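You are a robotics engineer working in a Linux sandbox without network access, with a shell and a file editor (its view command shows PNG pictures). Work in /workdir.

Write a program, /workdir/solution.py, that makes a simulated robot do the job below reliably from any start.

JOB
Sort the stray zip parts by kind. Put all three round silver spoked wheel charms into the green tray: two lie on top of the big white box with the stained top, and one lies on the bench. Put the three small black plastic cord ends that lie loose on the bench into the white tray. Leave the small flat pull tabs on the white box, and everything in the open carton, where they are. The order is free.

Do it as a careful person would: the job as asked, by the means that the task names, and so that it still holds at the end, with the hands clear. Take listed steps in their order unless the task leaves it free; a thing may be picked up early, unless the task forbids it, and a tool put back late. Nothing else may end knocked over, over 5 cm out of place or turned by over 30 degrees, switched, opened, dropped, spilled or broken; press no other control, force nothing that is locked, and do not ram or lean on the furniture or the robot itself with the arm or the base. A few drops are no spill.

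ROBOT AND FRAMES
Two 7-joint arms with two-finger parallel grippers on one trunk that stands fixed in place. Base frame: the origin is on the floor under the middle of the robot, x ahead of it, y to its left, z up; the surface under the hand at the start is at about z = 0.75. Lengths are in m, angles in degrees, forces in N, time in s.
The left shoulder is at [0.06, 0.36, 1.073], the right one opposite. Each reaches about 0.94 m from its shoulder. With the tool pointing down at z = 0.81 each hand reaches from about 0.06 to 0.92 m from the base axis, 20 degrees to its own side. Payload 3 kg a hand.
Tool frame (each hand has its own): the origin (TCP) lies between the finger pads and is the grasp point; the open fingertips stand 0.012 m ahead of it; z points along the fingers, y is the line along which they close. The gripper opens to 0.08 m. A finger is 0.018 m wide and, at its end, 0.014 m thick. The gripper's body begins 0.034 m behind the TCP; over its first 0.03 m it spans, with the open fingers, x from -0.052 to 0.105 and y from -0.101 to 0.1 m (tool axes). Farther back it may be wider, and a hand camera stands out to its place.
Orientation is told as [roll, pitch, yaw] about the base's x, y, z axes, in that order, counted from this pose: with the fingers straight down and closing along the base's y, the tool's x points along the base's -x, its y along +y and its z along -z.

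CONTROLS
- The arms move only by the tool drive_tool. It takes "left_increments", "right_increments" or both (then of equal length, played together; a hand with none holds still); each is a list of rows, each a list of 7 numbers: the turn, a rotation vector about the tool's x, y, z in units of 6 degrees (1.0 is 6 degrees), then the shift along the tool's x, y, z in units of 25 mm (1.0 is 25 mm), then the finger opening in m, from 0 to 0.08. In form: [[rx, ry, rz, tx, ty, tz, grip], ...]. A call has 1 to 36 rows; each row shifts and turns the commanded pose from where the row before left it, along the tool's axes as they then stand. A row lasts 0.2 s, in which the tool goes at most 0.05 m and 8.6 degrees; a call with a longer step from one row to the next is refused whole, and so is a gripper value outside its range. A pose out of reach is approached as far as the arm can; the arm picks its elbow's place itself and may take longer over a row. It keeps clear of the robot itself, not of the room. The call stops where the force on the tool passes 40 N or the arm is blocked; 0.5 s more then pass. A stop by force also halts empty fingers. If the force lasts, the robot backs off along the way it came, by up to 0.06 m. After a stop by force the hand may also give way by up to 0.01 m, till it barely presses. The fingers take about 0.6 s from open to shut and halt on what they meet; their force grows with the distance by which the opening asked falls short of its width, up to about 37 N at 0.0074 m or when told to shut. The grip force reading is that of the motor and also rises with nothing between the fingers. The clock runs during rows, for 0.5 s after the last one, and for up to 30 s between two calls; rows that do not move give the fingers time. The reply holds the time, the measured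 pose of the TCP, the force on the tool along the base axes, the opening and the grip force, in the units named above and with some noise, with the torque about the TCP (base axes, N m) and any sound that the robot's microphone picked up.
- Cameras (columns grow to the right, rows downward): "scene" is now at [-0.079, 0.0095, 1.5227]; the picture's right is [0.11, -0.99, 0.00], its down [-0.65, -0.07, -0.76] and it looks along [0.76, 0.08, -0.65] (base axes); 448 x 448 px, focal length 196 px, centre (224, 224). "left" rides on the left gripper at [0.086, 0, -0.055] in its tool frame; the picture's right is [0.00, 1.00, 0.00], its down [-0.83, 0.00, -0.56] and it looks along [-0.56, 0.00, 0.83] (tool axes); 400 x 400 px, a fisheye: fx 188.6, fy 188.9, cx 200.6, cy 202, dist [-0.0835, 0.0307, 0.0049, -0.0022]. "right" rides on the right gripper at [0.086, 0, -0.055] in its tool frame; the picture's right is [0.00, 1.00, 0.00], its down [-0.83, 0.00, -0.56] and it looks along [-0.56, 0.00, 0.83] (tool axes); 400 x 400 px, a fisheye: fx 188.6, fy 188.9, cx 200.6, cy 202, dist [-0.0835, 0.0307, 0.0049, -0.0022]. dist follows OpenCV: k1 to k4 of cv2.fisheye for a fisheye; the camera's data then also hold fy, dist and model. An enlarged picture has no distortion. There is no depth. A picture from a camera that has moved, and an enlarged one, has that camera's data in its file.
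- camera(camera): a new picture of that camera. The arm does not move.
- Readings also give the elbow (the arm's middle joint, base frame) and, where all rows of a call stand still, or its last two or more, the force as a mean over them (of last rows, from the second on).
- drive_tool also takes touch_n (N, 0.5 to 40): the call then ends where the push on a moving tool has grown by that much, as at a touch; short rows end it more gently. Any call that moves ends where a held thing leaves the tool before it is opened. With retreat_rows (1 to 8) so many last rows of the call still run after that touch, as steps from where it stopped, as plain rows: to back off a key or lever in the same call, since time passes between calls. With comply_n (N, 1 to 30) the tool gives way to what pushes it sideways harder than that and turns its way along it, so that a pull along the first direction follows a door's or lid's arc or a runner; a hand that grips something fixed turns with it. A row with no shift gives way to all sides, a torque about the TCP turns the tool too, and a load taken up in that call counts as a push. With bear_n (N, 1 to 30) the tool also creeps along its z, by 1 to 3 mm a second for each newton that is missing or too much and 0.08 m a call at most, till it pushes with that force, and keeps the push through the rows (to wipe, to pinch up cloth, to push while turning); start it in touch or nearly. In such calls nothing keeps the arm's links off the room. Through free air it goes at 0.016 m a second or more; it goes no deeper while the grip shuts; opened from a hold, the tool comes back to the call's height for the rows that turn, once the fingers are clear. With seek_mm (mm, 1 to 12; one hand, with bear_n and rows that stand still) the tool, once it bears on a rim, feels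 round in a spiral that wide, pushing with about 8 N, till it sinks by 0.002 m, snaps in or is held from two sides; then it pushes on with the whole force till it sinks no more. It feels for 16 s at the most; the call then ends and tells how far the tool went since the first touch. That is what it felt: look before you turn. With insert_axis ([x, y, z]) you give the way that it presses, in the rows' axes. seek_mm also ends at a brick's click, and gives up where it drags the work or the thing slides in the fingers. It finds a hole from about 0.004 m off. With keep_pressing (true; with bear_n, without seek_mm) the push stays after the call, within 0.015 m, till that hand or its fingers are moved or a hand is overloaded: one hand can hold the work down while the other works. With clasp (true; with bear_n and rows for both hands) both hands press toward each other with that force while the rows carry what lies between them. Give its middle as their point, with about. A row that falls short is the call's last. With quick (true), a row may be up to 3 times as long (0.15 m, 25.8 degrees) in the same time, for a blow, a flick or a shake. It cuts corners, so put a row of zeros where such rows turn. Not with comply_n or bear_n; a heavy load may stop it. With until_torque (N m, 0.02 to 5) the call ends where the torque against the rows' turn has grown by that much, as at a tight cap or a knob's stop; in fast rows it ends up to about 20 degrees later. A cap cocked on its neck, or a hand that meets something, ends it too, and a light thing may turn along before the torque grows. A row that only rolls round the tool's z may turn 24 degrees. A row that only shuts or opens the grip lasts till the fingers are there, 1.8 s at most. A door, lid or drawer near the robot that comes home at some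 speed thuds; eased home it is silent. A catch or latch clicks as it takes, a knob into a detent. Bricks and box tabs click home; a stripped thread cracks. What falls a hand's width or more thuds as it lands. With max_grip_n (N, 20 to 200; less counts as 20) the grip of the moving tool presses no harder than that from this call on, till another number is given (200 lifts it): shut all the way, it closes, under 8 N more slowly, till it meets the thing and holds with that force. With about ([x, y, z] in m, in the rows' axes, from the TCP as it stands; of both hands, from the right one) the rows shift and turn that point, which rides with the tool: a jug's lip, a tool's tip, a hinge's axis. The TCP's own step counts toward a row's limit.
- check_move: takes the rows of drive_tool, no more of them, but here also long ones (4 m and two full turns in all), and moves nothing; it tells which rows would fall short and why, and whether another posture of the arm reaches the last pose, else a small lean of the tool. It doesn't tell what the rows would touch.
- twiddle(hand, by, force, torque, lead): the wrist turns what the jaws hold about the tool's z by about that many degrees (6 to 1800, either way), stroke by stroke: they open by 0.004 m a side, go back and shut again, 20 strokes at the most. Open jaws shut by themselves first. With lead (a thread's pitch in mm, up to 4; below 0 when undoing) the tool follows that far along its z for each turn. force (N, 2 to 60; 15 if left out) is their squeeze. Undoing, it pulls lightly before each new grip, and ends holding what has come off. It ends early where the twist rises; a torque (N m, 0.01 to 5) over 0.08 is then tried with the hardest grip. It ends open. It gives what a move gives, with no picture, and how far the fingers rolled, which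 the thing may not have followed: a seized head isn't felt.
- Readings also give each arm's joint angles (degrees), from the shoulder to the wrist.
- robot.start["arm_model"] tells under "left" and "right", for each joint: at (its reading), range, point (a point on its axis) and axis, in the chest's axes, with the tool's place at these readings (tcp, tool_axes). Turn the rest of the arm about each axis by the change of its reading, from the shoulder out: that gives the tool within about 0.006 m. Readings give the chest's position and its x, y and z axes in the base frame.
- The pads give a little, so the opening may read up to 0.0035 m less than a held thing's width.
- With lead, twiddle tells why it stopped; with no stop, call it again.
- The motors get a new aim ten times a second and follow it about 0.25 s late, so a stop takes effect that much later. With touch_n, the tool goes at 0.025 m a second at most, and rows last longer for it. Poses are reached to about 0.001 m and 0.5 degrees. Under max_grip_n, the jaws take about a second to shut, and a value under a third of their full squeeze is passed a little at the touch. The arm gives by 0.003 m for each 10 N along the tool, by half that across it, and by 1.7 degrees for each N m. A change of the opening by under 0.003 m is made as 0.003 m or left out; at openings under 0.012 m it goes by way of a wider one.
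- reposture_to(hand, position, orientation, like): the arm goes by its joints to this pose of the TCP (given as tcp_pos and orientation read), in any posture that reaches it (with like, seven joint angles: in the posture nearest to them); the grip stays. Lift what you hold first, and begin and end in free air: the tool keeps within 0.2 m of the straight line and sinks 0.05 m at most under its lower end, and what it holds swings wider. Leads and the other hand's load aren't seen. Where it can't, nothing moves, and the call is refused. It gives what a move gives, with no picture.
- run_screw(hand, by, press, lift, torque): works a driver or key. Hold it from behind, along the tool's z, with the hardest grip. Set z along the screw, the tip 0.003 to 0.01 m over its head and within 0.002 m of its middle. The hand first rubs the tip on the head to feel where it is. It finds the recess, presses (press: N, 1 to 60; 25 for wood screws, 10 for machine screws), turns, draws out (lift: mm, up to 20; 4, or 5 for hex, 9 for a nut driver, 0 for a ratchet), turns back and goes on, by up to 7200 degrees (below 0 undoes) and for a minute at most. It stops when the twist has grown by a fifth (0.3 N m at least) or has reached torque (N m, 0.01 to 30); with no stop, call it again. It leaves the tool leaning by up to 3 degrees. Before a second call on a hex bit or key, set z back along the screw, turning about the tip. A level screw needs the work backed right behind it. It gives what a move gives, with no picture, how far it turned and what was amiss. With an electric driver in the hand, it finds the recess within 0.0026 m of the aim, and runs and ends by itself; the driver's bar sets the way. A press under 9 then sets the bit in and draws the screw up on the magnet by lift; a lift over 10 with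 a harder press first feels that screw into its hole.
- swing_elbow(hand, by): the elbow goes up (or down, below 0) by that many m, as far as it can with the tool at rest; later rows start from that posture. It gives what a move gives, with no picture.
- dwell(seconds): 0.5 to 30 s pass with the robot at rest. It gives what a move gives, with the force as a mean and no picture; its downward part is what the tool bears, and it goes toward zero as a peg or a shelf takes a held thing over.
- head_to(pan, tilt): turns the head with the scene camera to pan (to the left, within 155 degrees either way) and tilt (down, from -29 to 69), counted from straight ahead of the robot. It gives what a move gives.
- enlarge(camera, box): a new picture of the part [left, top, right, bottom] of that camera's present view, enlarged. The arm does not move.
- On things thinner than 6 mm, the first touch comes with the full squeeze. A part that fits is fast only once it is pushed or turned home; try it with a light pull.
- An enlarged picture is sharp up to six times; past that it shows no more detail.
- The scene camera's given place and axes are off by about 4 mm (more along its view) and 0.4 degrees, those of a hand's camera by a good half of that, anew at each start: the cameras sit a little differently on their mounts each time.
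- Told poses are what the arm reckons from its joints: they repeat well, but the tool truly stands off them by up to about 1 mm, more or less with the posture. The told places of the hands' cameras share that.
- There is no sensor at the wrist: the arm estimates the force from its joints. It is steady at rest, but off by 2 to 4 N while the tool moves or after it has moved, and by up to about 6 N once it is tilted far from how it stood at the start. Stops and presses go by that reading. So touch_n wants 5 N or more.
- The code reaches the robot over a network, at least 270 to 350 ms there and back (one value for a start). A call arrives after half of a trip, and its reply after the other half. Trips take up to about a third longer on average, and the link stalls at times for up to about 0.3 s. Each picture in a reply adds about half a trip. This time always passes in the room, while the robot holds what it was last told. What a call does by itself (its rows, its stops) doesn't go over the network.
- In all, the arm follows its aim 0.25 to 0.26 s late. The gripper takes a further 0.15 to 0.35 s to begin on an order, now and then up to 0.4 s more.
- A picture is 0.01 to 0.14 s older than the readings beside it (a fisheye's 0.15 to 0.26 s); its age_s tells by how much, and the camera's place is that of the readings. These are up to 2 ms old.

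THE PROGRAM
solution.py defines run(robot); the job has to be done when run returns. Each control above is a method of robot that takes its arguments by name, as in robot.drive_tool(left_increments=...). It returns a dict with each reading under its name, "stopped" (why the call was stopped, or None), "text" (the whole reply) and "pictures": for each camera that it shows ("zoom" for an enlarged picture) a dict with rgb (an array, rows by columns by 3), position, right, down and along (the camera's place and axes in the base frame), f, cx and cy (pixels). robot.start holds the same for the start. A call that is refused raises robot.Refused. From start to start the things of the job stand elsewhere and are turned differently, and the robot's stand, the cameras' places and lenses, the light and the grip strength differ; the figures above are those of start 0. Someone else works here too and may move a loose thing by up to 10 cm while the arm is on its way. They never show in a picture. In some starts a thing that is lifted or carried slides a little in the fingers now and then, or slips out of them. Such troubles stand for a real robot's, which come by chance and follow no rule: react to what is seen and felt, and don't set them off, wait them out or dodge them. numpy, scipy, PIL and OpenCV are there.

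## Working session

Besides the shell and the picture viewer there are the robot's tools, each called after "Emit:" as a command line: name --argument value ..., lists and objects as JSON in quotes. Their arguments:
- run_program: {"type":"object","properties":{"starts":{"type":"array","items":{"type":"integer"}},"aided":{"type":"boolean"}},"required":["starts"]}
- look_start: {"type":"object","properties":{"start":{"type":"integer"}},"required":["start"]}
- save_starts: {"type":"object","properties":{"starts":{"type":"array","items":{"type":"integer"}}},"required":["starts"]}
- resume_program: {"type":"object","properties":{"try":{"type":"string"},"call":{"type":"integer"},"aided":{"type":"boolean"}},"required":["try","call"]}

Start 0 reads:
time: 0.0
left_tcp_pos: [0.4983, 0.2436, 1.0004]
left_orientation: [0.0, -0.1, -0.1]
left_wrist_force: [0.0, 0.0, 0.0]
left_moment: [0.0, 0.0, 0.0]
left_grip_width: 0.08
left_gripper_force: 0.0
left_joint angles: [8.5, -10.8, 6.3, 142.0, 1.5, 48.6, 13.7]
left_elbow: [0.0801, 0.3481, 1.3991]
right_tcp_pos: [0.6041, -0.2611, 1.0126]
right_orientation: [0.0, 0.0, 0.0]
right_wrist_force: [0.0, 0.0, 0.0]
right_moment: [0.0, 0.0, 0.0]
right_grip_width: 0.08
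right_gripper_force: 0.0
right_joint angles: [5.6, 4.5, 4.8, 121.9, -0.5, 53.5, 10.7]
right_elbow: [0.1661, -0.343, 1.382]
chest position: [-0.0002, 0.0001, 1.0729]
chest axes: [[1.0, -0.0002, 0.0], [0.0002, 1.0, 0.0], [0.0, 0.0, 1.0]]
head pan, tilt: [6.4, 40.5]
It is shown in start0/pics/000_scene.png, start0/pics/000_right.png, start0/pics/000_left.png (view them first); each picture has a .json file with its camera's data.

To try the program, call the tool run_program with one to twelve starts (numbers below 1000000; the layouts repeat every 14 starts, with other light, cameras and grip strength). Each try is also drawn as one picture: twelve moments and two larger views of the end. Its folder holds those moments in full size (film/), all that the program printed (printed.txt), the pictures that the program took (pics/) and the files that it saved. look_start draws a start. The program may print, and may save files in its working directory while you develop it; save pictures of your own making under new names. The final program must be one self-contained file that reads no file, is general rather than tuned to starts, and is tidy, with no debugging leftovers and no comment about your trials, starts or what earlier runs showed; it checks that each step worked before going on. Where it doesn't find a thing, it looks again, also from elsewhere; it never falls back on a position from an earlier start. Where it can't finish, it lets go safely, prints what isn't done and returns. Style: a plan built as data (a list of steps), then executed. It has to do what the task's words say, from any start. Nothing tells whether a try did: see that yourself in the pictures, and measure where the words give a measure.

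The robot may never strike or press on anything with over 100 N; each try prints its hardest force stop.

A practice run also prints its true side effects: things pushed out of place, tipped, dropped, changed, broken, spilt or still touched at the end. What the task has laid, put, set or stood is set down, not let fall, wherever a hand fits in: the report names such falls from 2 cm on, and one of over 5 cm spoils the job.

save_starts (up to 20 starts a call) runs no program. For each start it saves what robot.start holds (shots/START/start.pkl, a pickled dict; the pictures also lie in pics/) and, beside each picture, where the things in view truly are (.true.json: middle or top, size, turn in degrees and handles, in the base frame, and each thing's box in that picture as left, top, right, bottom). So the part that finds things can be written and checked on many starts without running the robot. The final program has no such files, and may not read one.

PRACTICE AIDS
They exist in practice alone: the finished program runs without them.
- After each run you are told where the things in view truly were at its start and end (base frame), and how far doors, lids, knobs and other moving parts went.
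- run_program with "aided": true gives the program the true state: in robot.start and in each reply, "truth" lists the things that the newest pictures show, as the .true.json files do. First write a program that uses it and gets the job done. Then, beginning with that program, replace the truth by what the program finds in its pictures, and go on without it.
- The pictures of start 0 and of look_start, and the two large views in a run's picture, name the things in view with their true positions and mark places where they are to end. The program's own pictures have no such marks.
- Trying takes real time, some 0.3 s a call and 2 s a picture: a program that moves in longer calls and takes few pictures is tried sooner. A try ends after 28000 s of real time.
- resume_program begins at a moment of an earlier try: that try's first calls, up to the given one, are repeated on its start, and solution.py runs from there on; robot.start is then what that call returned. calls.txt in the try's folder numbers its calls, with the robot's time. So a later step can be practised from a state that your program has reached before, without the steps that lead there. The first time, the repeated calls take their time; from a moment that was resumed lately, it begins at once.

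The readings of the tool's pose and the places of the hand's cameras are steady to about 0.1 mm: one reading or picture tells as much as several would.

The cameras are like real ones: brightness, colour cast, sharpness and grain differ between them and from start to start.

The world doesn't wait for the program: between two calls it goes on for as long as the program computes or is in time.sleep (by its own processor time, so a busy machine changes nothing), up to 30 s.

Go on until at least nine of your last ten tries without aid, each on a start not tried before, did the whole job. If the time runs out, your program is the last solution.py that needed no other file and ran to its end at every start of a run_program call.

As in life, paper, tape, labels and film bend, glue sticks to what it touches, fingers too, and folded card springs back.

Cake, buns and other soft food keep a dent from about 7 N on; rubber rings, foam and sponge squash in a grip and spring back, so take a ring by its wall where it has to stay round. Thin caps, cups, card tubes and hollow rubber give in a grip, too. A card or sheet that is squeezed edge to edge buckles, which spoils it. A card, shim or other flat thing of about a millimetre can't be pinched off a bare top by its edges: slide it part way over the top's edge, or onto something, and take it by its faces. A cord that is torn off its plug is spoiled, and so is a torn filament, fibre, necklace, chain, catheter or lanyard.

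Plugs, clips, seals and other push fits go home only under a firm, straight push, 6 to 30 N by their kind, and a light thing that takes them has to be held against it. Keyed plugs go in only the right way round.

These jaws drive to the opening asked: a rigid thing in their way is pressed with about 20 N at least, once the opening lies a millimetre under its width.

```bash
cd /workdir; ls -laR . | head -50; cat start0/pics/*.json; nproc; python3 -c "import cv2, numpy, scipy; print(cv2.__version__, numpy.__version__, scipy.__version__)"; pip list 2>/dev/null
```

```text
.:
total 16
drwxr-xr-x  4 agent agent 4096 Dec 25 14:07 .
drwxr-xr-x 22 root  root  4096 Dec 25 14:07 ..
drwxr-xr-x  2 agent agent 4096 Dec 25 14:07 pics
drwxr-xr-x  3 agent agent 4096 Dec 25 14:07 start0

./pics:
total 8
drwxr-xr-x 2 agent agent 4096 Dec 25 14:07 .
drwxr-xr-x 4 agent agent 4096 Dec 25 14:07 ..

./start0:
total 12
drwxr-xr-x 3 agent agent 4096 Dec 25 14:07 .
drwxr-xr-x 4 agent agent 4096 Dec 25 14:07 ..
drwxr-xr-x 2 agent agent 4096 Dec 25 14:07 pics

./start0/pics:
total 832
drwxr-xr-x 2 agent agent   4096 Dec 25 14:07 .
drwxr-xr-x 3 agent agent   4096 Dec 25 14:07 ..
-rw-r--r-- 1 agent agent    271 Jan  1  1970 000_left.json
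-rw-r--r-- 1 agent agent 220638 Jan  1  1970 000_left.png
-rw-r--r-- 1 agent agent    273 Jan  1  1970 000_right.json
-rw-r--r-- 1 agent agent 228407 Jan  1  1970 000_right.png
-rw-r--r-- 1 agent agent    194 Jan  1  1970 000_scene.json
-rw-r--r-- 1 agent agent 379642 Jan  1  1970 000_scene.png
{"position": [0.4116, 0.244, 1.0545], "right": [0.0007, 1.0, 0.0007], "down": [0.8261, -0.0009, 0.5635], "along": [0.5635, 0.0001, -0.8262], "f": 188.6, "cx": 200.6, "cy": 202.0, "fy": 188.9, "dist": [-0.0835, 0.0307, 0.0049, -0.0022], "model": "fisheye", "age_s": 0.212}{"position": [0.5181, -0.2618, 1.0675], "right": [0.0001, 1.0, 0.0007], "down": [0.8267, -0.0004, 0.5625], "along": [0.5625, 0.0005, -0.8267], "f": 188.6, "cx": 200.6, "cy": 202.0, "fy": 188.9, "dist": [-0.0835, 0.0307, 0.0049, -0.0022], "model": "fisheye", "age_s": 0.175}{"position": [-0.079, 0.0095, 1.5227], "right": [0.1108, -0.9938, 0.0], "down": [-0.646, -0.072, -0.7599], "along": [0.7552, 0.0842, -0.65], "f": 195.9, "cx": 224.0, "cy": 224.0, "age_s": 0.049}2
4.12.0 2.3.5 1.16.1
```

View /workdir/start0/pics/000_scene.png

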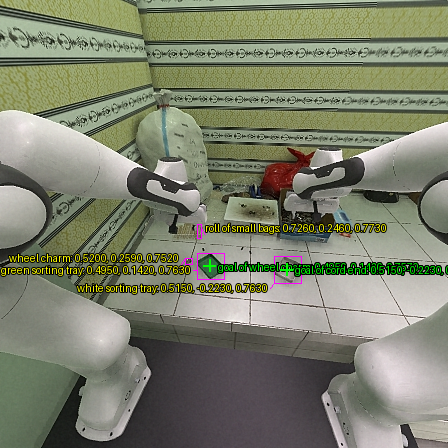

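View /workdir/start0/pics/000_right.png

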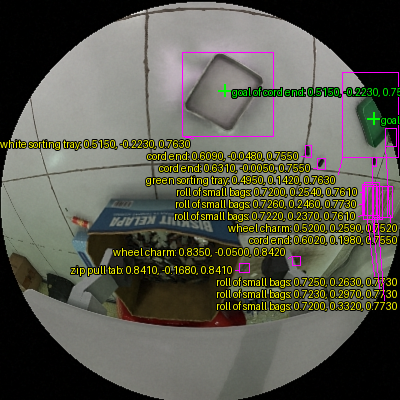

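View /workdir/start0/pics/000_left.png

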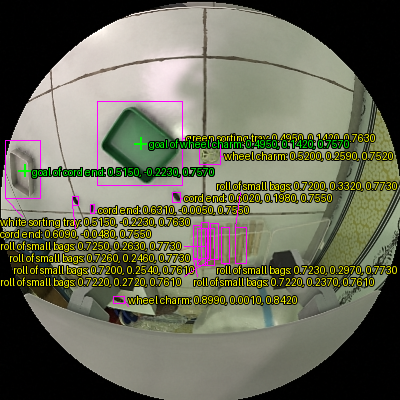

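Emit:
save_starts --starts '[0,1,2,3,4,5,6,7,8,9,10,11,12,13]'

```text
shots/0: start.pkl, pics/000_scene.true.json, pics/000_right.true.json, pics/000_left.true.json
shots/1: start.pkl, pics/000_scene.true.json, pics/000_right.true.json, pics/000_left.true.json
shots/2: start.pkl, pics/000_scene.true.json, pics/000_right.true.json, pics/000_left.true.json
shots/3: start.pkl, pics/000_scene.true.json, pics/000_right.true.json, pics/000_left.true.json
shots/4: start.pkl, pics/000_scene.true.json, pics/000_right.true.json, pics/000_left.true.json
shots/5: start.pkl, pics/000_scene.true.json, pics/000_right.true.json, pics/000_left.true.json
shots/6: start.pkl, pics/000_scene.true.json, pics/000_right.true.json, pics/000_left.true.json
shots/7: start.pkl, pics/000_scene.true.json, pics/000_right.true.json, pics/000_left.true.json
shots/8: start.pkl, pics/000_scene.true.json, pics/000_right.true.json, pics/000_left.true.json
shots/9: start.pkl, pics/000_scene.true.json, pics/000_right.true.json, pics/000_left.true.json
shots/10: start.pkl, pics/000_scene.true.json, pics/000_right.true.json, pics/000_left.true.json
shots/11: start.pkl, pics/000_scene.true.json, pics/000_right.true.json, pics/000_left.true.json
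shots/12: start.pkl, pics/000_scene.true.json, pics/000_right.true.json, pics/000_left.true.json
shots/13: start.pkl, pics/000_scene.true.json, pics/000_right.true.json, pics/000_left.true.json
```

```bash
cd /workdir; ls shots/0 shots/0/pics; cat shots/0/pics/000_scene.true.json | head -c 5000; echo; python3 -c "
import pickle
d=pickle.load(open('shots/0/start.pkl','rb'))
for k,v in d.items():
    if k=='pictures':
        for c,p in v.items(): print(c,{a:(b.shape if a=='rgb' else b) for a,b in p.items()})
    else: print(k,':',v)
"
```

```text
shots/0:
pics
start.pkl

shots/0/pics:
000_left.json
000_left.png
000_left.true.json
000_right.json
000_right.png
000_right.true.json
000_scene.json
000_scene.png
000_scene.true.json
{"time_s": 0.0, "things": [{"name": "wheel charm", "centre": [0.835, -0.05, 0.842], "size": [0.034, 0.032, 0.004], "yaw": -122.0, "tilt": 0, "foot_top_z": [0.84, 0.844]}, {"name": "green sorting tray", "centre": [0.495, 0.142, 0.763], "size": [0.115, 0.09, 0.026], "yaw": -135.0, "tilt": 0, "foot_top_z": [0.75, 0.776], "box": [197, 253, 224, 279]}, {"name": "wheel charm", "centre": [0.899, 0.001, 0.842], "size": [0.034, 0.032, 0.004], "yaw": 89.0, "tilt": 0, "foot_top_z": [0.84, 0.844]}, {"name": "wheel charm", "centre": [0.52, 0.259, 0.752], "size": [0.034, 0.032, 0.004], "yaw": 36.0, "tilt": 0, "foot_top_z": [0.75, 0.754], "box": [185, 258, 192, 264]}, {"name": "cord end", "centre": [0.602, 0.198, 0.755], "size": [0.021, 0.009, 0.009], "yaw": -153.0, "tilt": 0, "foot_top_z": [0.75, 0.759]}, {"name": "white sorting tray", "centre": [0.515, -0.223, 0.763], "size": [0.115, 0.09, 0.026], "yaw": 151.0, "tilt": 0, "foot_top_z": [0.75, 0.776], "box": [274, 256, 301, 283]}, {"name": "cord end", "centre": [0.609, -0.048, 0.755], "size": [0.021, 0.009, 0.009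], "yaw": 15.0, "tilt": 0, "foot_top_z": [0.75, 0.759]}, {"name": "cord end", "centre": [0.631, -0.005, 0.755], "size": [0.021, 0.009, 0.009], "yaw": 156.0, "tilt": 0, "foot_top_z": [0.75, 0.759]}, {"name": "zip pull tab", "centre": [0.841, -0.168, 0.841], "size": [0.028, 0.011, 0.002], "yaw": -20.0, "tilt": 0, "foot_top_z": [0.84, 0.842]}, {"name": "roll of small bags", "centre": [0.725, 0.263, 0.773], "size": [0.108, 0.016, 0.014], "yaw": 4.0, "tilt": 1, "foot_top_z": [0.766, 0.78]}, {"name": "roll of small bags", "centre": [0.726, 0.246, 0.773], "size": [0.108, 0.016, 0.014], "yaw": 4.0, "tilt": 0, "foot_top_z": [0.766, 0.779], "box": [197, 224, 201, 238]}, {"name": "roll of small bags", "centre": [0.723, 0.297, 0.773], "size": [0.108, 0.016, 0.014], "yaw": 4.0, "tilt": 0, "foot_top_z": [0.766, 0.779]}, {"name": "roll of small bags", "centre": [0.72, 0.254, 0.761], "size": [0.109, 0.016, 0.014], "yaw": 4.0, "tilt": 0, "foot_top_z": [0.754, 0.767]}, {"name": "roll of small bags", "centre": [0.722, 0.237, 0.761], "size": [0.101, 0.016, 0.014], "yaw": 4.0, "tilt": 0, "foot_top_z": [0.754, 0.767]}, {"name": "roll of small bags", "centre": [0.722, 0.272, 0.761], "size": [0.105, 0.016, 0.014], "yaw": 4.0, "tilt": 0, "foot_top_z": [0.754, 0.767]}, {"name": "roll of small bags", "centre": [0.72, 0.332, 0.773], "size": [0.108, 0.016, 0.014], "yaw": 4.0, "tilt": 0, "foot_top_z": [0.766, 0.779]}]}
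stopped : None
text : time: 0.0
left_tcp_pos: [0.4983, 0.2436, 1.0004]
left_orientation: [0.0, -0.1, -0.1]
left_wrist_force: [0.0, 0.0, 0.0]
left_moment: [0.0, 0.0, 0.0]
left_grip_width: 0.08
left_gripper_force: 0.0
left_joint angles: [8.5, -10.8, 6.3, 142.0, 1.5, 48.6, 13.7]
left_elbow: [0.0801, 0.3481, 1.3991]
right_tcp_pos: [0.6041, -0.2611, 1.0126]
right_orientation: [0.0, 0.0, 0.0]
right_wrist_force: [0.0, 0.0, 0.0]
right_moment: [0.0, 0.0, 0.0]
right_grip_width: 0.08
right_gripper_force: 0.0
right_joint angles: [5.6, 4.5, 4.8, 121.9, -0.5, 53.5, 10.7]
right_elbow: [0.1661, -0.343, 1.382]
chest position: [-0.0002, 0.0001, 1.0729]
chest axes: [[1.0, -0.0002, 0.0], [0.0002, 1.0, 0.0], [0.0, 0.0, 1.0]]
head pan, tilt: [6.4, 40.5]
time : 0.0
left_tcp_pos : [0.4983, 0.2436, 1.0004]
left_orientation : [0.0, -0.1, -0.1]
left_wrist_force : [0.0, 0.0, 0.0]
left_moment : [0.0, 0.0, 0.0]
left_grip_width : 0.08
left_gripper_force : 0.0
left_joint angles : [8.5, -10.8, 6.3, 142.0, 1.5, 48.6, 13.7]
left_elbow : [0.0801, 0.3481, 1.3991]
right_tcp_pos : [0.6041, -0.2611, 1.0126]
right_orientation : [0.0, 0.0, 0.0]
right_wrist_force : [0.0, 0.0, 0.0]
right_moment : [0.0, 0.0, 0.0]
right_grip_width : 0.08
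right_gripper_force : 0.0
right_joint angles : [5.6, 4.5, 4.8, 121.9, -0.5, 53.5, 10.7]
right_elbow : [0.1661, -0.343, 1.382]
chest position : [-0.0002, 0.0001, 1.0729]
chest axes : [[1.0, -0.0002, 0.0], [0.0002, 1.0, 0.0], [0.0, 0.0, 1.0]]
head pan, tilt : [6.4, 40.5]
scene {'position': array([-0.079 ,  0.0095,  1.5227]), 'right': array([ 0.1108, -0.9938,  0.    ]), 'down': array([-0.646 , -0.072 , -0.7599]), 'along': array([ 0.7552,  0.0842, -0.65  ]), 'f': 195.9, 'cx': 224.0, 'cy': 224.0, 'age_s': 0.049, 'rgb': (448, 448, 3)}
right {'position': array([ 0.5181, -0.2618,  1.0675]), 'right': array([1.e-04, 1.e+00, 7.e-04]), 'down': array([ 8.267e-01, -4.000e-04,  5.625e-01]), 'along': array([ 5.625e-01,  5.000e-04, -8.267e-01]), 'f': 188.6, 'cx': 200.6, 'cy': 202.0, 'fy': 188.9, 'dist': array([-0.0835,  0.0307,  0.0049, -0.0022]), 'model': 'fisheye', 'age_s': 0.175, 'rgb': (400, 400, 3)}
left {'position': array([0.4116, 0.244 , 1.0545]), 'right': array([7.e-04, 1.e+00, 7.e-04]), 'down': array([ 0.8261, -0.0009,  0.5635]), 'along': array([ 5.635e-01,  1.000e-04, -8.262e-01]), 'f': 188.6, 'cx': 200.6, 'cy': 202.0, 'fy': 188.9, 'dist': array([-0.0835,  0.0307,  0.0049, -0.0022]), 'model': 'fisheye', 'age_s': 0.212, 'rgb': (400, 400, 3)}
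arm_model : {'left': {'at': [8.52, -10.76, 6.34, 142.04, 1.54, 48.59, 13.66], 'range': [[-164.0, 164.0], [-99.0, 99.0], [-164.0, 164.0], [6.0, 174.0], [-164.0, 164.0], [-33.0, 179.0], [-209.0, 119.0]], 'point': [[0.06, 0.36, 0.0], [0.06, 0.36, 0.0], [0.0017, 0.3687, 0.3104], [0.08, 0.3478, 0.3258], [0.4125, 0.2644, 0.134], [0.4125, 0.2644, 0.134], [0.4981, 0.2435, 0.0272]], 'axis': [[0.0, 0.0, -1.0], [0.1481, 0.989, 0.0], [0.1846, -0.0276, -0.9824], [0.2545, 0.9669, 0.0206], [-0.7295, 0.1779, 0.6605], [0.2373, 0.9714, 0.0004], [-0.0014, -0.0001, 1.0]], 'slides': [False, False, False, False, False, False, False], 'tcp': [0.4982, 0.2435, -0.0728], 'tool_axes': [[-1.0, 0.0011, -0.0014], [0.0011, 1.0, 0.0001], [0.0014, 0.0001, -1.0]]}, 'right': {'at': [5.57, 4.53, 4.8, 121.94, -0.46, 53.54, 10.66], 'range': [[-164.0, 164.0], [-99.0, 99.0], [-164.0, 164.0], [6.0, 174.0], [-164.0, 164.0], [-33.0, 179.0], [-209.0, 119.0]], 'point': [[0.06, -0.36, 0.0], [0.06, -0.36, 0.0], [0.0848, -0.3576, 0.315], [0.1657, -0.3427, 0.3085], [0.5176, -0.2774, 0.1467], [0.5176, -0.2774, 0.1467], [0.6041, -0.2611, 0.0397]], 'axis': [[0.0, 0.0, 1.0], [-0.0971, 0.9953, 0.0], [0.0786, 0.0077, 0.9969], [-0.1798, 0.9837, 0.0066], [0.7905, 0.1485, -0.5942], [-0.1845, 0.9828, 0.0001], [0.0002, 0.0002, -1.0]], 'slides': [False, False, False, False, False, False, False], 'tcp': [0.6041, -0.2611, -0.0603], 'tool_axes': [[-1.0, 0.0005, -0.0002], [0.0005, 1.0, 0.0002], [0.0002, 0.0002, -1.0]]}}
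```

```bash
cd /workdir; cat > truth.py <<'E'
import json,pickle,glob,numpy as np
def things(s):
    out=[]
    for c in ['scene','left','right']:
        for t in json.load(open(f'/workdir/shots/{s}/pics/000_{c}.true.json'))['things']:
            if not any(o['name']==t['name'] and o['centre']==t['centre'] for o in out): out.append(t)
    return out
if __name__=='__main__':
  for s in range(14):
    d=pickle.load(open(f'shots/{s}/start.pkl','rb'))
    print('==',s,d['left_tcp_pos'],d['left_orientation'],d['right_tcp_pos'],d['right_orientation'],d['head pan, tilt'],d['chest position'],d['scene']['position'],d['scene']['f'],d['left']['f'])
    for t in sorted(things(s),key=lambda t:t['name']):
        if 'roll' in t['name']: continue
        print('   ',t['name'],t['centre'],t['size'],t['yaw'],t['tilt'])
    r=[t['centre'] for t in things(s) if 'roll' in t['name']]
    print('    rolls',np.min(r,0) if r else None,np.max(r,0) if r else None)
E
python3 truth.py
python3 -c "
from PIL import Image
for c in ['scene','left','right']:
    W=Image.new('RGB',(448*4,448*4))
    for s in range(14):
        W.paste(Image.open(f'shots/{s}/pics/000_{c}.png'),(448*(s%4),448*(s//4)))
    W.save(f'pics/all_{c}.png')
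Image.open('shots/0/pics/000_scene.png').crop((130,140,400,330)).resize((1350,950),Image.BICUBIC).save('pics/s0.png')
"
```

```text
Traceback (most recent call last):
  File "/workdir/truth.py", line 11, in <module>
    print('==',s,d['left_tcp_pos'],d['left_orientation'],d['right_tcp_pos'],d['right_orientation'],d['head pan, tilt'],d['chest position'],d['scene']['position'],d['scene']['f'],d['left']['f'])
                                                                                                                                           ~^^^^^^^^^
KeyError: 'scene'
```

View /workdir/pics/all_scene.png

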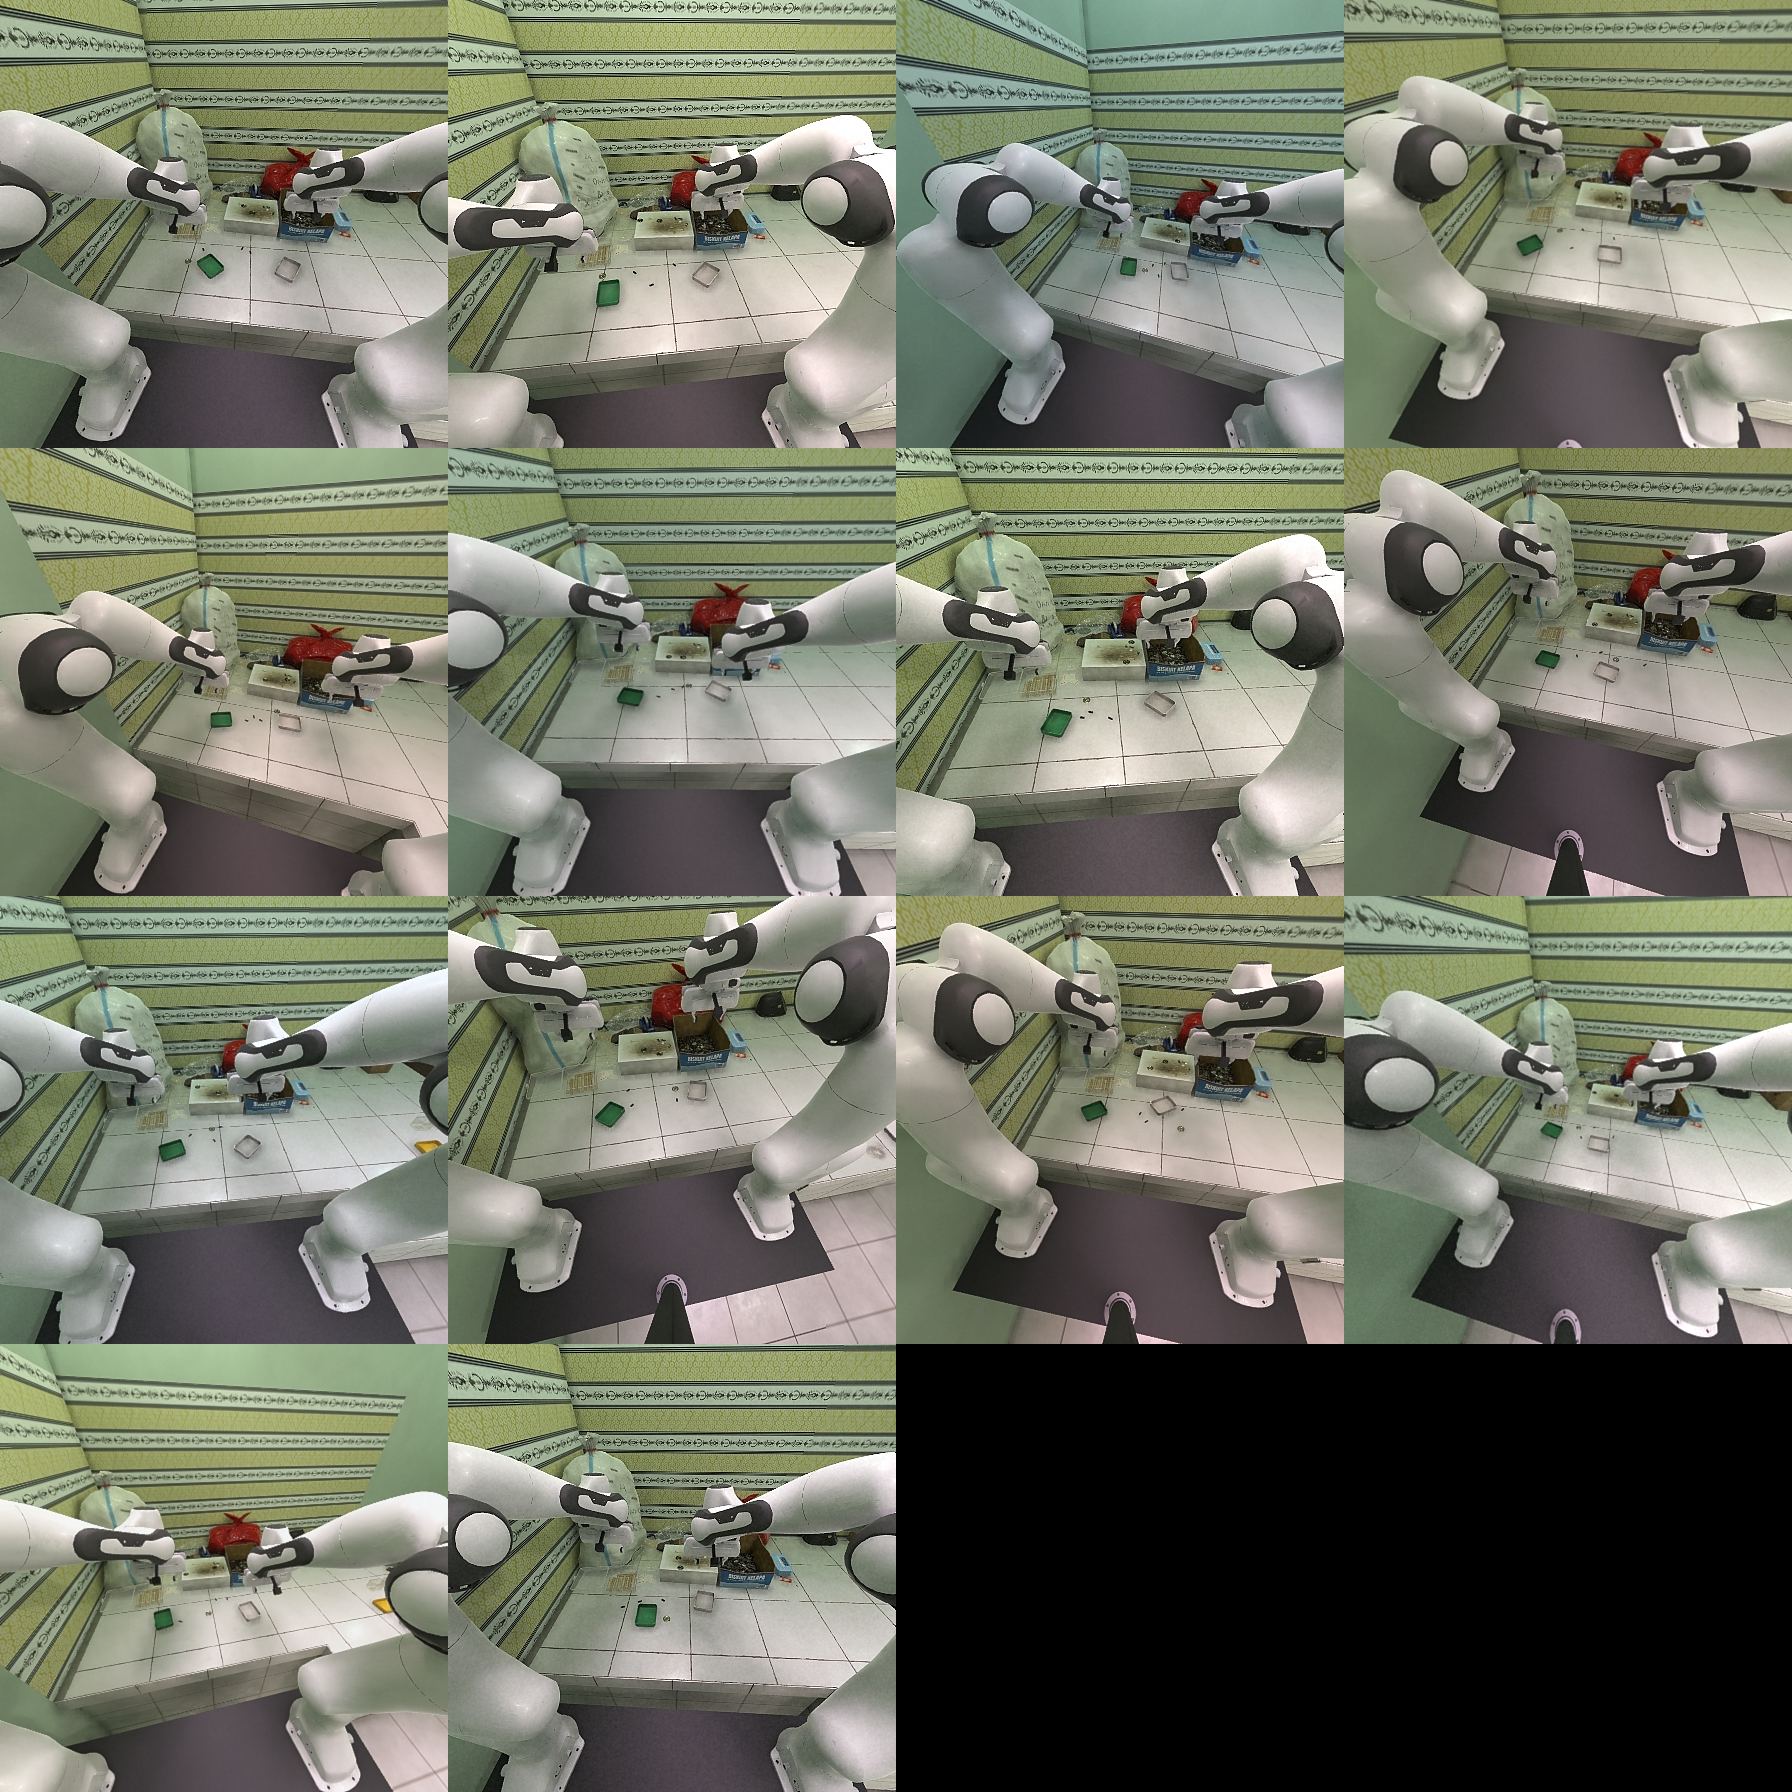

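View /workdir/pics/s0.png

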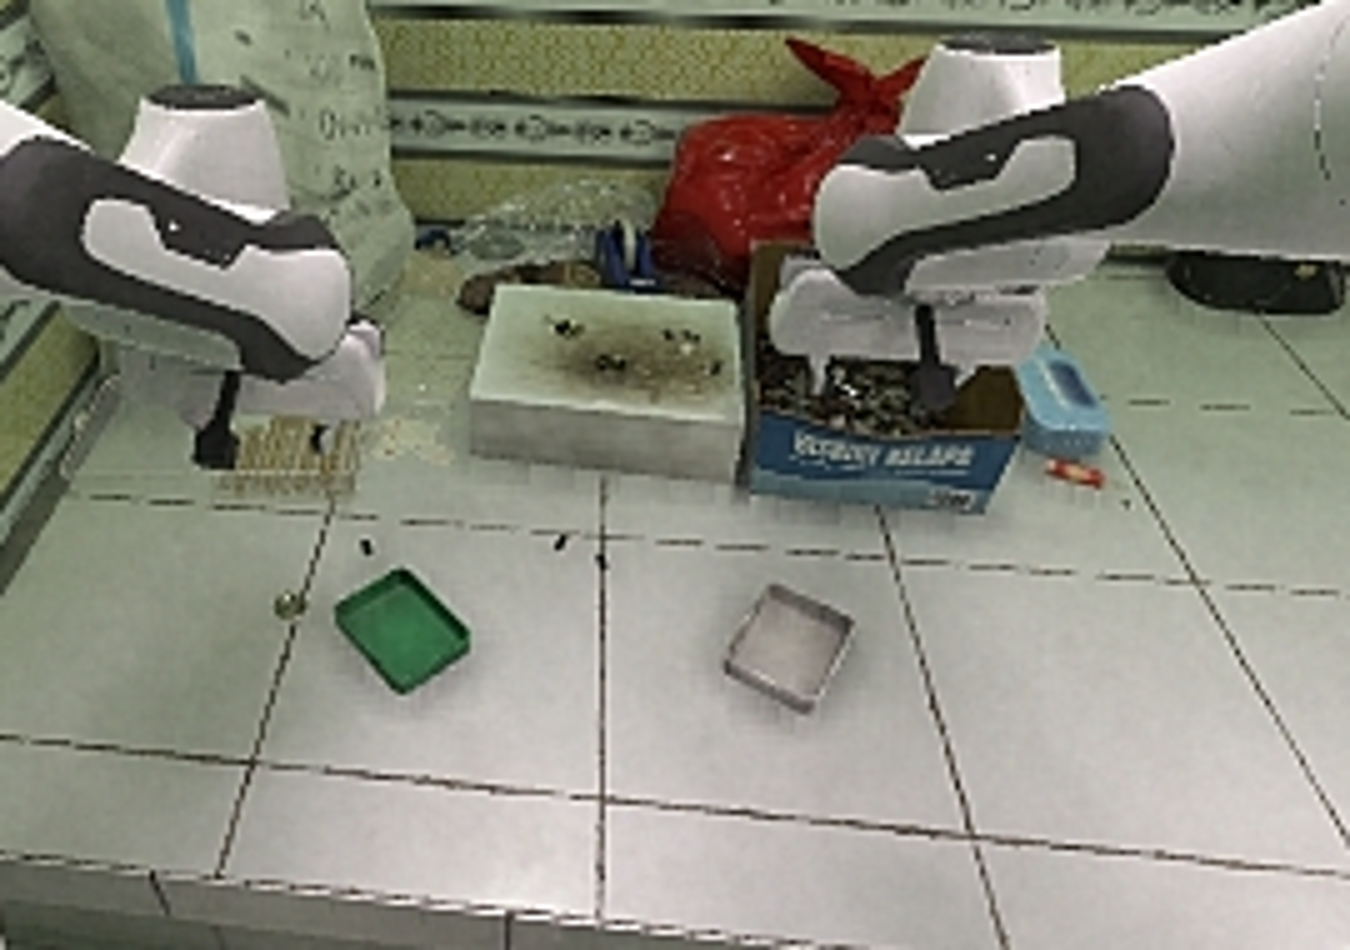

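```bash
cd /workdir; sed -i "s/d\['scene'\]/d['pictures']['scene']/g; s/d\['left'\]/d['pictures']['left']/g" truth.py; python3 truth.py
```

```text
== 0 [0.4983, 0.2436, 1.0004] [0.0, -0.1, -0.1] [0.6041, -0.2611, 1.0126] [0.0, 0.0, 0.0] [6.4, 40.5] [-0.0002, 0.0001, 1.0729] [-0.079   0.0095  1.5227] 195.9 188.6
    cord end [0.602, 0.198, 0.755] [0.021, 0.009, 0.009] -153.0 0
    cord end [0.609, -0.048, 0.755] [0.021, 0.009, 0.009] 15.0 0
    cord end [0.631, -0.005, 0.755] [0.021, 0.009, 0.009] 156.0 0
    green sorting tray [0.495, 0.142, 0.763] [0.115, 0.09, 0.026] -135.0 0
    wheel charm [0.835, -0.05, 0.842] [0.034, 0.032, 0.004] -122.0 0
    wheel charm [0.899, 0.001, 0.842] [0.034, 0.032, 0.004] 89.0 0
    wheel charm [0.52, 0.259, 0.752] [0.034, 0.032, 0.004] 36.0 0
    white sorting tray [0.515, -0.223, 0.763] [0.115, 0.09, 0.026] 151.0 0
    zip pull tab [0.841, -0.168, 0.841] [0.028, 0.011, 0.002] -20.0 0
    rolls [0.72  0.237 0.761] [0.726 0.332 0.773]
== 1 [0.438, 0.2774, 1.0333] [0.0, 0.0, -0.1] [0.6328, -0.2492, 1.0376] [0.0, -0.1, 0.0] [-5.3, 36.7] [-0.0001, -0.0001, 1.073] [-0.0763 -0.0081  1.5285] 214.0 188.6
    cord end [0.64, -0.082, 0.755] [0.021, 0.009, 0.009] -141.0 0
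    cord end [0.532, 0.03, 0.755] [0.021, 0.009, 0.009] -69.0 0
    cord end [0.61, 0.107, 0.755] [0.021, 0.009, 0.009] -138.0 0
    green sorting tray [0.503, 0.21, 0.763] [0.115, 0.09, 0.026] 4.0 0
    long zip puller [0.804, -0.352, 0.768] [0.054, 0.016, 0.002] 25.0 4
    open parts carton [0.877, -0.333, 0.822] [0.28, 0.354, 0.143] -90.0 0
    wheel charm [0.907, 0.081, 0.842] [0.034, 0.032, 0.004] 130.0 0
    wheel charm [0.607, 0.255, 0.752] [0.034, 0.032, 0.004] 89.0 0
    white sorting tray [0.56, -0.22, 0.763] [0.115, 0.09, 0.026] -45.0 0
    zip pull tab [0.841, -0.168, 0.841] [0.028, 0.011, 0.002] -20.0 0
    zip pull tab [0.813, -0.273, 0.763] [0.028, 0.011, 0.002] -141.0 31
    zip pull tab [0.82, -0.252, 0.766] [0.028, 0.011, 0.002] 130.0 10
    zip pull tab [0.793, -0.369, 0.766] [0.028, 0.011, 0.002] 10.0 14
    zip pull tab [0.809, -0.424, 0.766] [0.028, 0.011, 0.002] -115.0 4
    rolls [0.72  0.297 0.773] [0.723 0.332 0.773]
== 2 [0.5503, 0.2237, 1.0048] [0.1, 0.0, -0.1] [0.6176, -0.2375, 1.0138] [0.0, 0.0, -0.1] [14.7, 35.4] [-0.0, -0.0001, 1.073] [-0.0781  0.0225  1.5305] 168.1 188.6
    cord end [0.619, 0.004, 0.755] [0.021, 0.009, 0.009] 175.0 0
    cord end [0.552, -0.034, 0.755] [0.021, 0.009, 0.009] 13.0 0
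    cord end [0.65, -0.064, 0.755] [0.021, 0.009, 0.009] 170.0 0
    green sorting tray [0.567, 0.138, 0.763] [0.115, 0.09, 0.026] 5.0 0
    wheel charm [0.77, -0.122, 0.842] [0.034, 0.032, 0.004] -176.0 0
    wheel charm [0.921, -0.072, 0.842] [0.034, 0.032, 0.004] 68.0 0
    wheel charm [0.573, 0.044, 0.752] [0.034, 0.032, 0.004] 17.0 0
    white sorting tray [0.607, -0.143, 0.763] [0.115, 0.09, 0.026] -173.0 0
    zip pull tab [0.841, -0.168, 0.841] [0.028, 0.011, 0.002] -20.0 0
    rolls [0.72  0.237 0.761] [0.726 0.297 0.773]
== 3 [0.6436, 0.2467, 1.0712] [0.0, 0.0, 0.0] [0.5209, -0.2146, 1.0615] [0.0, 0.0, 0.0] [8.9, 44.6] [0.0001, 0.0001, 1.0728] [-0.0825  0.0128  1.5166] 193.1 188.6
    cord end [0.613, -0.116, 0.755] [0.021, 0.009, 0.009] 15.0 0
    cord end [0.516, 0.095, 0.755] [0.021, 0.009, 0.009] 125.0 0
    cord end [0.652, 0.052, 0.755] [0.021, 0.009, 0.009] 42.0 0
    green sorting tray [0.496, 0.304, 0.763] [0.115, 0.09, 0.026] 132.0 0
    wheel charm [0.771, -0.137, 0.842] [0.034, 0.032, 0.004] -62.0 0
    wheel charm [0.848, -0.13, 0.842] [0.034, 0.032, 0.004] -98.0 0
    wheel charm [0.628, 0.176, 0.752] [0.034, 0.032, 0.004] 153.0 0
    white sorting tray [0.501, -0.092, 0.763] [0.115, 0.09, 0.026] -91.0 0
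    rolls [0.72  0.237 0.761] [0.726 0.332 0.773]
== 4 [0.5125, 0.2629, 1.0029] [0.1, 0.1, 0.0] [0.5882, -0.3177, 1.006] [0.0, 0.0, 0.0] [14.7, 34.7] [0.0, 0.0002, 1.0729] [-0.0777  0.0227  1.5317] 181.0 188.6
    cord end [0.59, 0.077, 0.755] [0.021, 0.009, 0.009] -98.0 0
    cord end [0.611, 0.003, 0.755] [0.021, 0.009, 0.009] -114.0 0
    cord end [0.627, 0.042, 0.755] [0.021, 0.009, 0.009] -156.0 0
    green sorting tray [0.556, 0.211, 0.763] [0.115, 0.09, 0.026] -71.0 0
    wheel charm [0.867, 0.007, 0.842] [0.034, 0.032, 0.004] 95.0 0
    wheel charm [0.703, -0.082, 0.752] [0.034, 0.032, 0.004] -95.0 0
    white sorting tray [0.626, -0.145, 0.763] [0.115, 0.09, 0.026] 90.0 0
    rolls [0.766 0.237 0.761] [0.776 0.332 0.773]
== 5 [0.5845, 0.197, 1.0426] [0.0, 0.2, 0.0] [0.4961, -0.2381, 0.9904] [0.0, 0.0, 0.0] [0.6, 42.2] [0.0001, -0.0, 1.0729] [-7.9600e-02  8.0000e-04  1.5202e+00] 198.2 188.6
    cord end [0.574, 0.082, 0.755] [0.021, 0.009, 0.009] 75.0 0
    cord end [0.641, -0.042, 0.755] [0.021, 0.009, 0.009] -26.0 0
    cord end [0.623, 0.009, 0.755] [0.021, 0.009, 0.009] 80.0 0
    green sorting tray [0.565, 0.218, 0.763] [0.115, 0.09, 0.026] -103.0 0
    wheel charm [0.783, 0.033, 0.842] [0.034, 0.032, 0.004] -6.0 0
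    wheel charm [0.779, -0.045, 0.842] [0.034, 0.032, 0.004] -122.0 0
    wheel charm [0.651, -0.075, 0.752] [0.034, 0.032, 0.004] 137.0 0
    white sorting tray [0.606, -0.22, 0.763] [0.115, 0.09, 0.026] -125.0 0
    rolls [0.72  0.237 0.761] [0.726 0.332 0.773]
== 6 [0.5351, 0.2721, 1.013] [0.0, 0.0, 0.0] [0.6535, -0.2249, 1.0201] [0.0, 0.0, 0.0] [-4.2, 40.6] [-0.0001, 0.0002, 1.073] [-0.0787 -0.0062  1.5225] 230.1 188.6
    cord end [0.533, 0.103, 0.755] [0.021, 0.009, 0.009] -104.0 0
    cord end [0.559, 0.068, 0.755] [0.021, 0.009, 0.009] -107.0 0
    cord end [0.52, -0.013, 0.755] [0.021, 0.009, 0.009] -123.0 0
    green sorting tray [0.508, 0.201, 0.763] [0.115, 0.09, 0.026] 161.0 0
    long zip puller [0.76, -0.359, 0.767] [0.054, 0.016, 0.002] 2.0 5
    wheel charm [0.946, -0.148, 0.842] [0.034, 0.032, 0.004] -29.0 0
    wheel charm [0.779, -0.104, 0.842] [0.034, 0.032, 0.004] 85.0 0
    wheel charm [0.632, 0.088, 0.752] [0.034, 0.032, 0.004] 139.0 0
    white sorting tray [0.578, -0.23, 0.763] [0.115, 0.09, 0.026] 42.0 0
    zip pull tab [0.841, -0.168, 0.841] [0.028, 0.011, 0.002] -20.0 0
    zip pull tab [0.82, -0.252, 0.766] [0.028, 0.011, 0.002] 130.0 10
    zip pull tab [0.813, -0.273, 0.763] [0.028, 0.011, 0.002] -141.0 31
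    rolls [0.72  0.246 0.773] [0.726 0.332 0.773]
== 7 [0.6137, 0.3159, 1.0471] [0.0, 0.0, 0.0] [0.5809, -0.2253, 1.0607] [0.0, 0.0, 0.0] [13.0, 52.4] [0.0002, -0.0, 1.0729] [-0.0905  0.017   1.5059] 185.6 188.6
    cord end [0.612, -0.237, 0.755] [0.021, 0.009, 0.009] -45.0 0
    cord end [0.654, -0.001, 0.755] [0.021, 0.009, 0.009] 123.0 0
    cord end [0.6, 0.124, 0.755] [0.021, 0.009, 0.009] 26.0 0
    green sorting tray [0.533, 0.27, 0.763] [0.115, 0.09, 0.026] -98.0 0
    wheel charm [0.886, -0.013, 0.842] [0.034, 0.032, 0.004] -60.0 0
    wheel charm [0.778, 0.059, 0.842] [0.034, 0.032, 0.004] -78.0 0
    wheel charm [0.62, -0.087, 0.752] [0.034, 0.032, 0.004] 45.0 0
    white sorting tray [0.516, -0.043, 0.763] [0.115, 0.09, 0.026] 74.0 0
    rolls [0.714 0.246 0.761] [0.726 0.357 0.773]
== 8 [0.5887, 0.271, 1.0077] [0.0, 0.1, -0.1] [0.4965, -0.1736, 1.0565] [0.0, 0.0, 0.0] [-5.7, 43.4] [0.0001, 0.0001, 1.073] [-0.0809 -0.0082  1.5185] 196.2 188.6
    cord end [0.606, 0.106, 0.755] [0.021, 0.009, 0.009] -41.0 0
    cord end [0.649, -0.055, 0.755] [0.021, 0.009, 0.009] 99.0 0
    cord end [0.558, -0.016, 0.755] [0.021, 0.009, 0.009] -156.0 0
    green sorting tray [0.511, 0.187, 0.763] [0.115, 0.09, 0.026] 108.0 0
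    wheel charm [0.836, -0.06, 0.842] [0.034, 0.032, 0.004] -38.0 0
    wheel charm [0.641, -0.008, 0.752] [0.034, 0.032, 0.004] -35.0 0
    white sorting tray [0.497, -0.174, 0.763] [0.115, 0.09, 0.026] -49.0 0
    rolls [0.716 0.246 0.761] [0.726 0.332 0.773]
== 9 [0.603, 0.1952, 1.0884] [0.0, -0.1, 0.0] [0.6325, -0.2801, 1.0961] [0.0, -0.1, 0.1] [-9.8, 54.8] [-0.0, 0.0001, 1.0729] [-0.0921 -0.0125  1.5028] 202.9 188.6
    cord end [0.536, -0.151, 0.755] [0.021, 0.009, 0.009] -6.0 0
    cord end [0.542, 0.065, 0.755] [0.021, 0.009, 0.009] -43.0 0
    cord end [0.643, 0.077, 0.755] [0.021, 0.009, 0.009] 122.0 0
    green sorting tray [0.499, 0.164, 0.763] [0.115, 0.09, 0.026] 141.0 0
    long zip puller [0.76, -0.358, 0.767] [0.054, 0.016, 0.002] 2.0 5
    wheel charm [0.785, -0.107, 0.842] [0.034, 0.032, 0.004] -29.0 0
    wheel charm [0.834, -0.031, 0.842] [0.034, 0.032, 0.004] -169.0 0
    wheel charm [0.613, -0.157, 0.752] [0.034, 0.032, 0.004] 168.0 0
    white sorting tray [0.57, -0.26, 0.763] [0.115, 0.09, 0.026] 161.0 0
    rolls [0.72  0.237 0.761] [0.726 0.298 0.773]
== 10 [0.6379, 0.239, 1.0279] [0.0, 0.1, 0.0] [0.5461, -0.2101, 1.0902] [0.0, 0.0, 0.0] [9.2, 51.2] [-0.0002, 0.0, 1.073] [-0.0884  0.0123  1.5076] 196.7 188.6
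    cord end [0.515, -0.02, 0.755] [0.021, 0.009, 0.009] -46.0 0
    cord end [0.622, -0.197, 0.755] [0.021, 0.009, 0.009] -36.0 0
    cord end [0.56, 0.015, 0.755] [0.021, 0.009, 0.009] -20.0 0
    green sorting tray [0.533, 0.243, 0.763] [0.115, 0.09, 0.026] -53.0 0
    wheel charm [0.892, -0.089, 0.842] [0.034, 0.032, 0.004] -46.0 0
    wheel charm [0.819, -0.009, 0.842] [0.034, 0.032, 0.004] -7.0 0
    wheel charm [0.499, -0.185, 0.752] [0.034, 0.032, 0.004] -19.0 0
    white sorting tray [0.626, -0.097, 0.763] [0.115, 0.09, 0.026] 125.0 0
    rolls [0.716 0.196 0.761] [0.726 0.282 0.773]
== 11 [0.502, 0.2386, 1.0053] [0.0, 0.0, 0.0] [0.5631, -0.1952, 1.0309] [0.0, 0.0, 0.0] [12.3, 44.7] [0.0, -0.0001, 1.0729] [-0.0834  0.0175  1.5166] 167.4 188.6
    cord end [0.547, 0.064, 0.755] [0.021, 0.009, 0.009] 23.0 0
    cord end [0.642, -0.004, 0.755] [0.021, 0.009, 0.009] -62.0 0
    cord end [0.59, -0.12, 0.755] [0.021, 0.009, 0.009] -20.0 0
    green sorting tray [0.558, 0.243, 0.763] [0.115, 0.09, 0.026] 75.0 0
    wheel charm [0.882, 0.028, 0.842] [0.034, 0.032, 0.004] -98.0 0
    wheel charm [0.882, -0.118, 0.842] [0.034, 0.032, 0.004] 158.0 0
    wheel charm [0.621, 0.09, 0.752] [0.034, 0.032, 0.004] -136.0 0
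    white sorting tray [0.513, -0.039, 0.763] [0.115, 0.09, 0.026] 87.0 0
    rolls [0.714 0.196 0.761] [0.726 0.29  0.773]
== 12 [0.5229, 0.1045, 1.0802] [0.0, 0.0, 0.1] [0.4601, -0.3163, 1.014] [0.0, 0.0, 0.0] [-12.0, 34.9] [0.0001, -0.0001, 1.073] [-0.0768 -0.0184  1.5313] 177.9 188.6
    cord end [0.57, 0.077, 0.755] [0.021, 0.009, 0.009] -110.0 0
    green sorting tray [0.598, 0.164, 0.763] [0.115, 0.09, 0.026] -169.0 0
    wheel charm [0.865, 0.029, 0.842] [0.034, 0.032, 0.004] 60.0 0
    wheel charm [0.902, -0.163, 0.842] [0.034, 0.032, 0.004] 170.0 0
    wheel charm [0.596, -0.076, 0.752] [0.034, 0.032, 0.004] 15.0 0
    white sorting tray [0.559, -0.299, 0.763] [0.115, 0.09, 0.026] 11.0 0
    rolls [0.766 0.187 0.761] [0.776 0.282 0.773]
== 13 [0.6094, 0.2819, 1.0585] [0.0, 0.0, 0.0] [0.5686, -0.1098, 1.0401] [0.0, 0.0, -0.1] [2.7, 38.4] [-0.0, 0.0001, 1.0731] [-0.0771  0.0042  1.5259] 209.1 188.6
    cord end [0.621, 0.08, 0.755] [0.021, 0.009, 0.009] 54.0 0
    cord end [0.608, 0.193, 0.755] [0.021, 0.009, 0.009] -59.0 0
    cord end [0.57, 0.268, 0.755] [0.021, 0.009, 0.009] 108.0 0
    green sorting tray [0.52, 0.147, 0.763] [0.115, 0.09, 0.026] -179.0 0
    wheel charm [0.858, 0.011, 0.842] [0.034, 0.032, 0.004] -144.0 0
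    wheel charm [0.772, -0.001, 0.842] [0.034, 0.032, 0.004] -98.0 0
    wheel charm [0.512, 0.055, 0.752] [0.034, 0.032, 0.004] 52.0 0
    white sorting tray [0.616, -0.121, 0.763] [0.115, 0.09, 0.026] -12.0 0
    rolls [0.716 0.246 0.761] [0.726 0.332 0.773]
```

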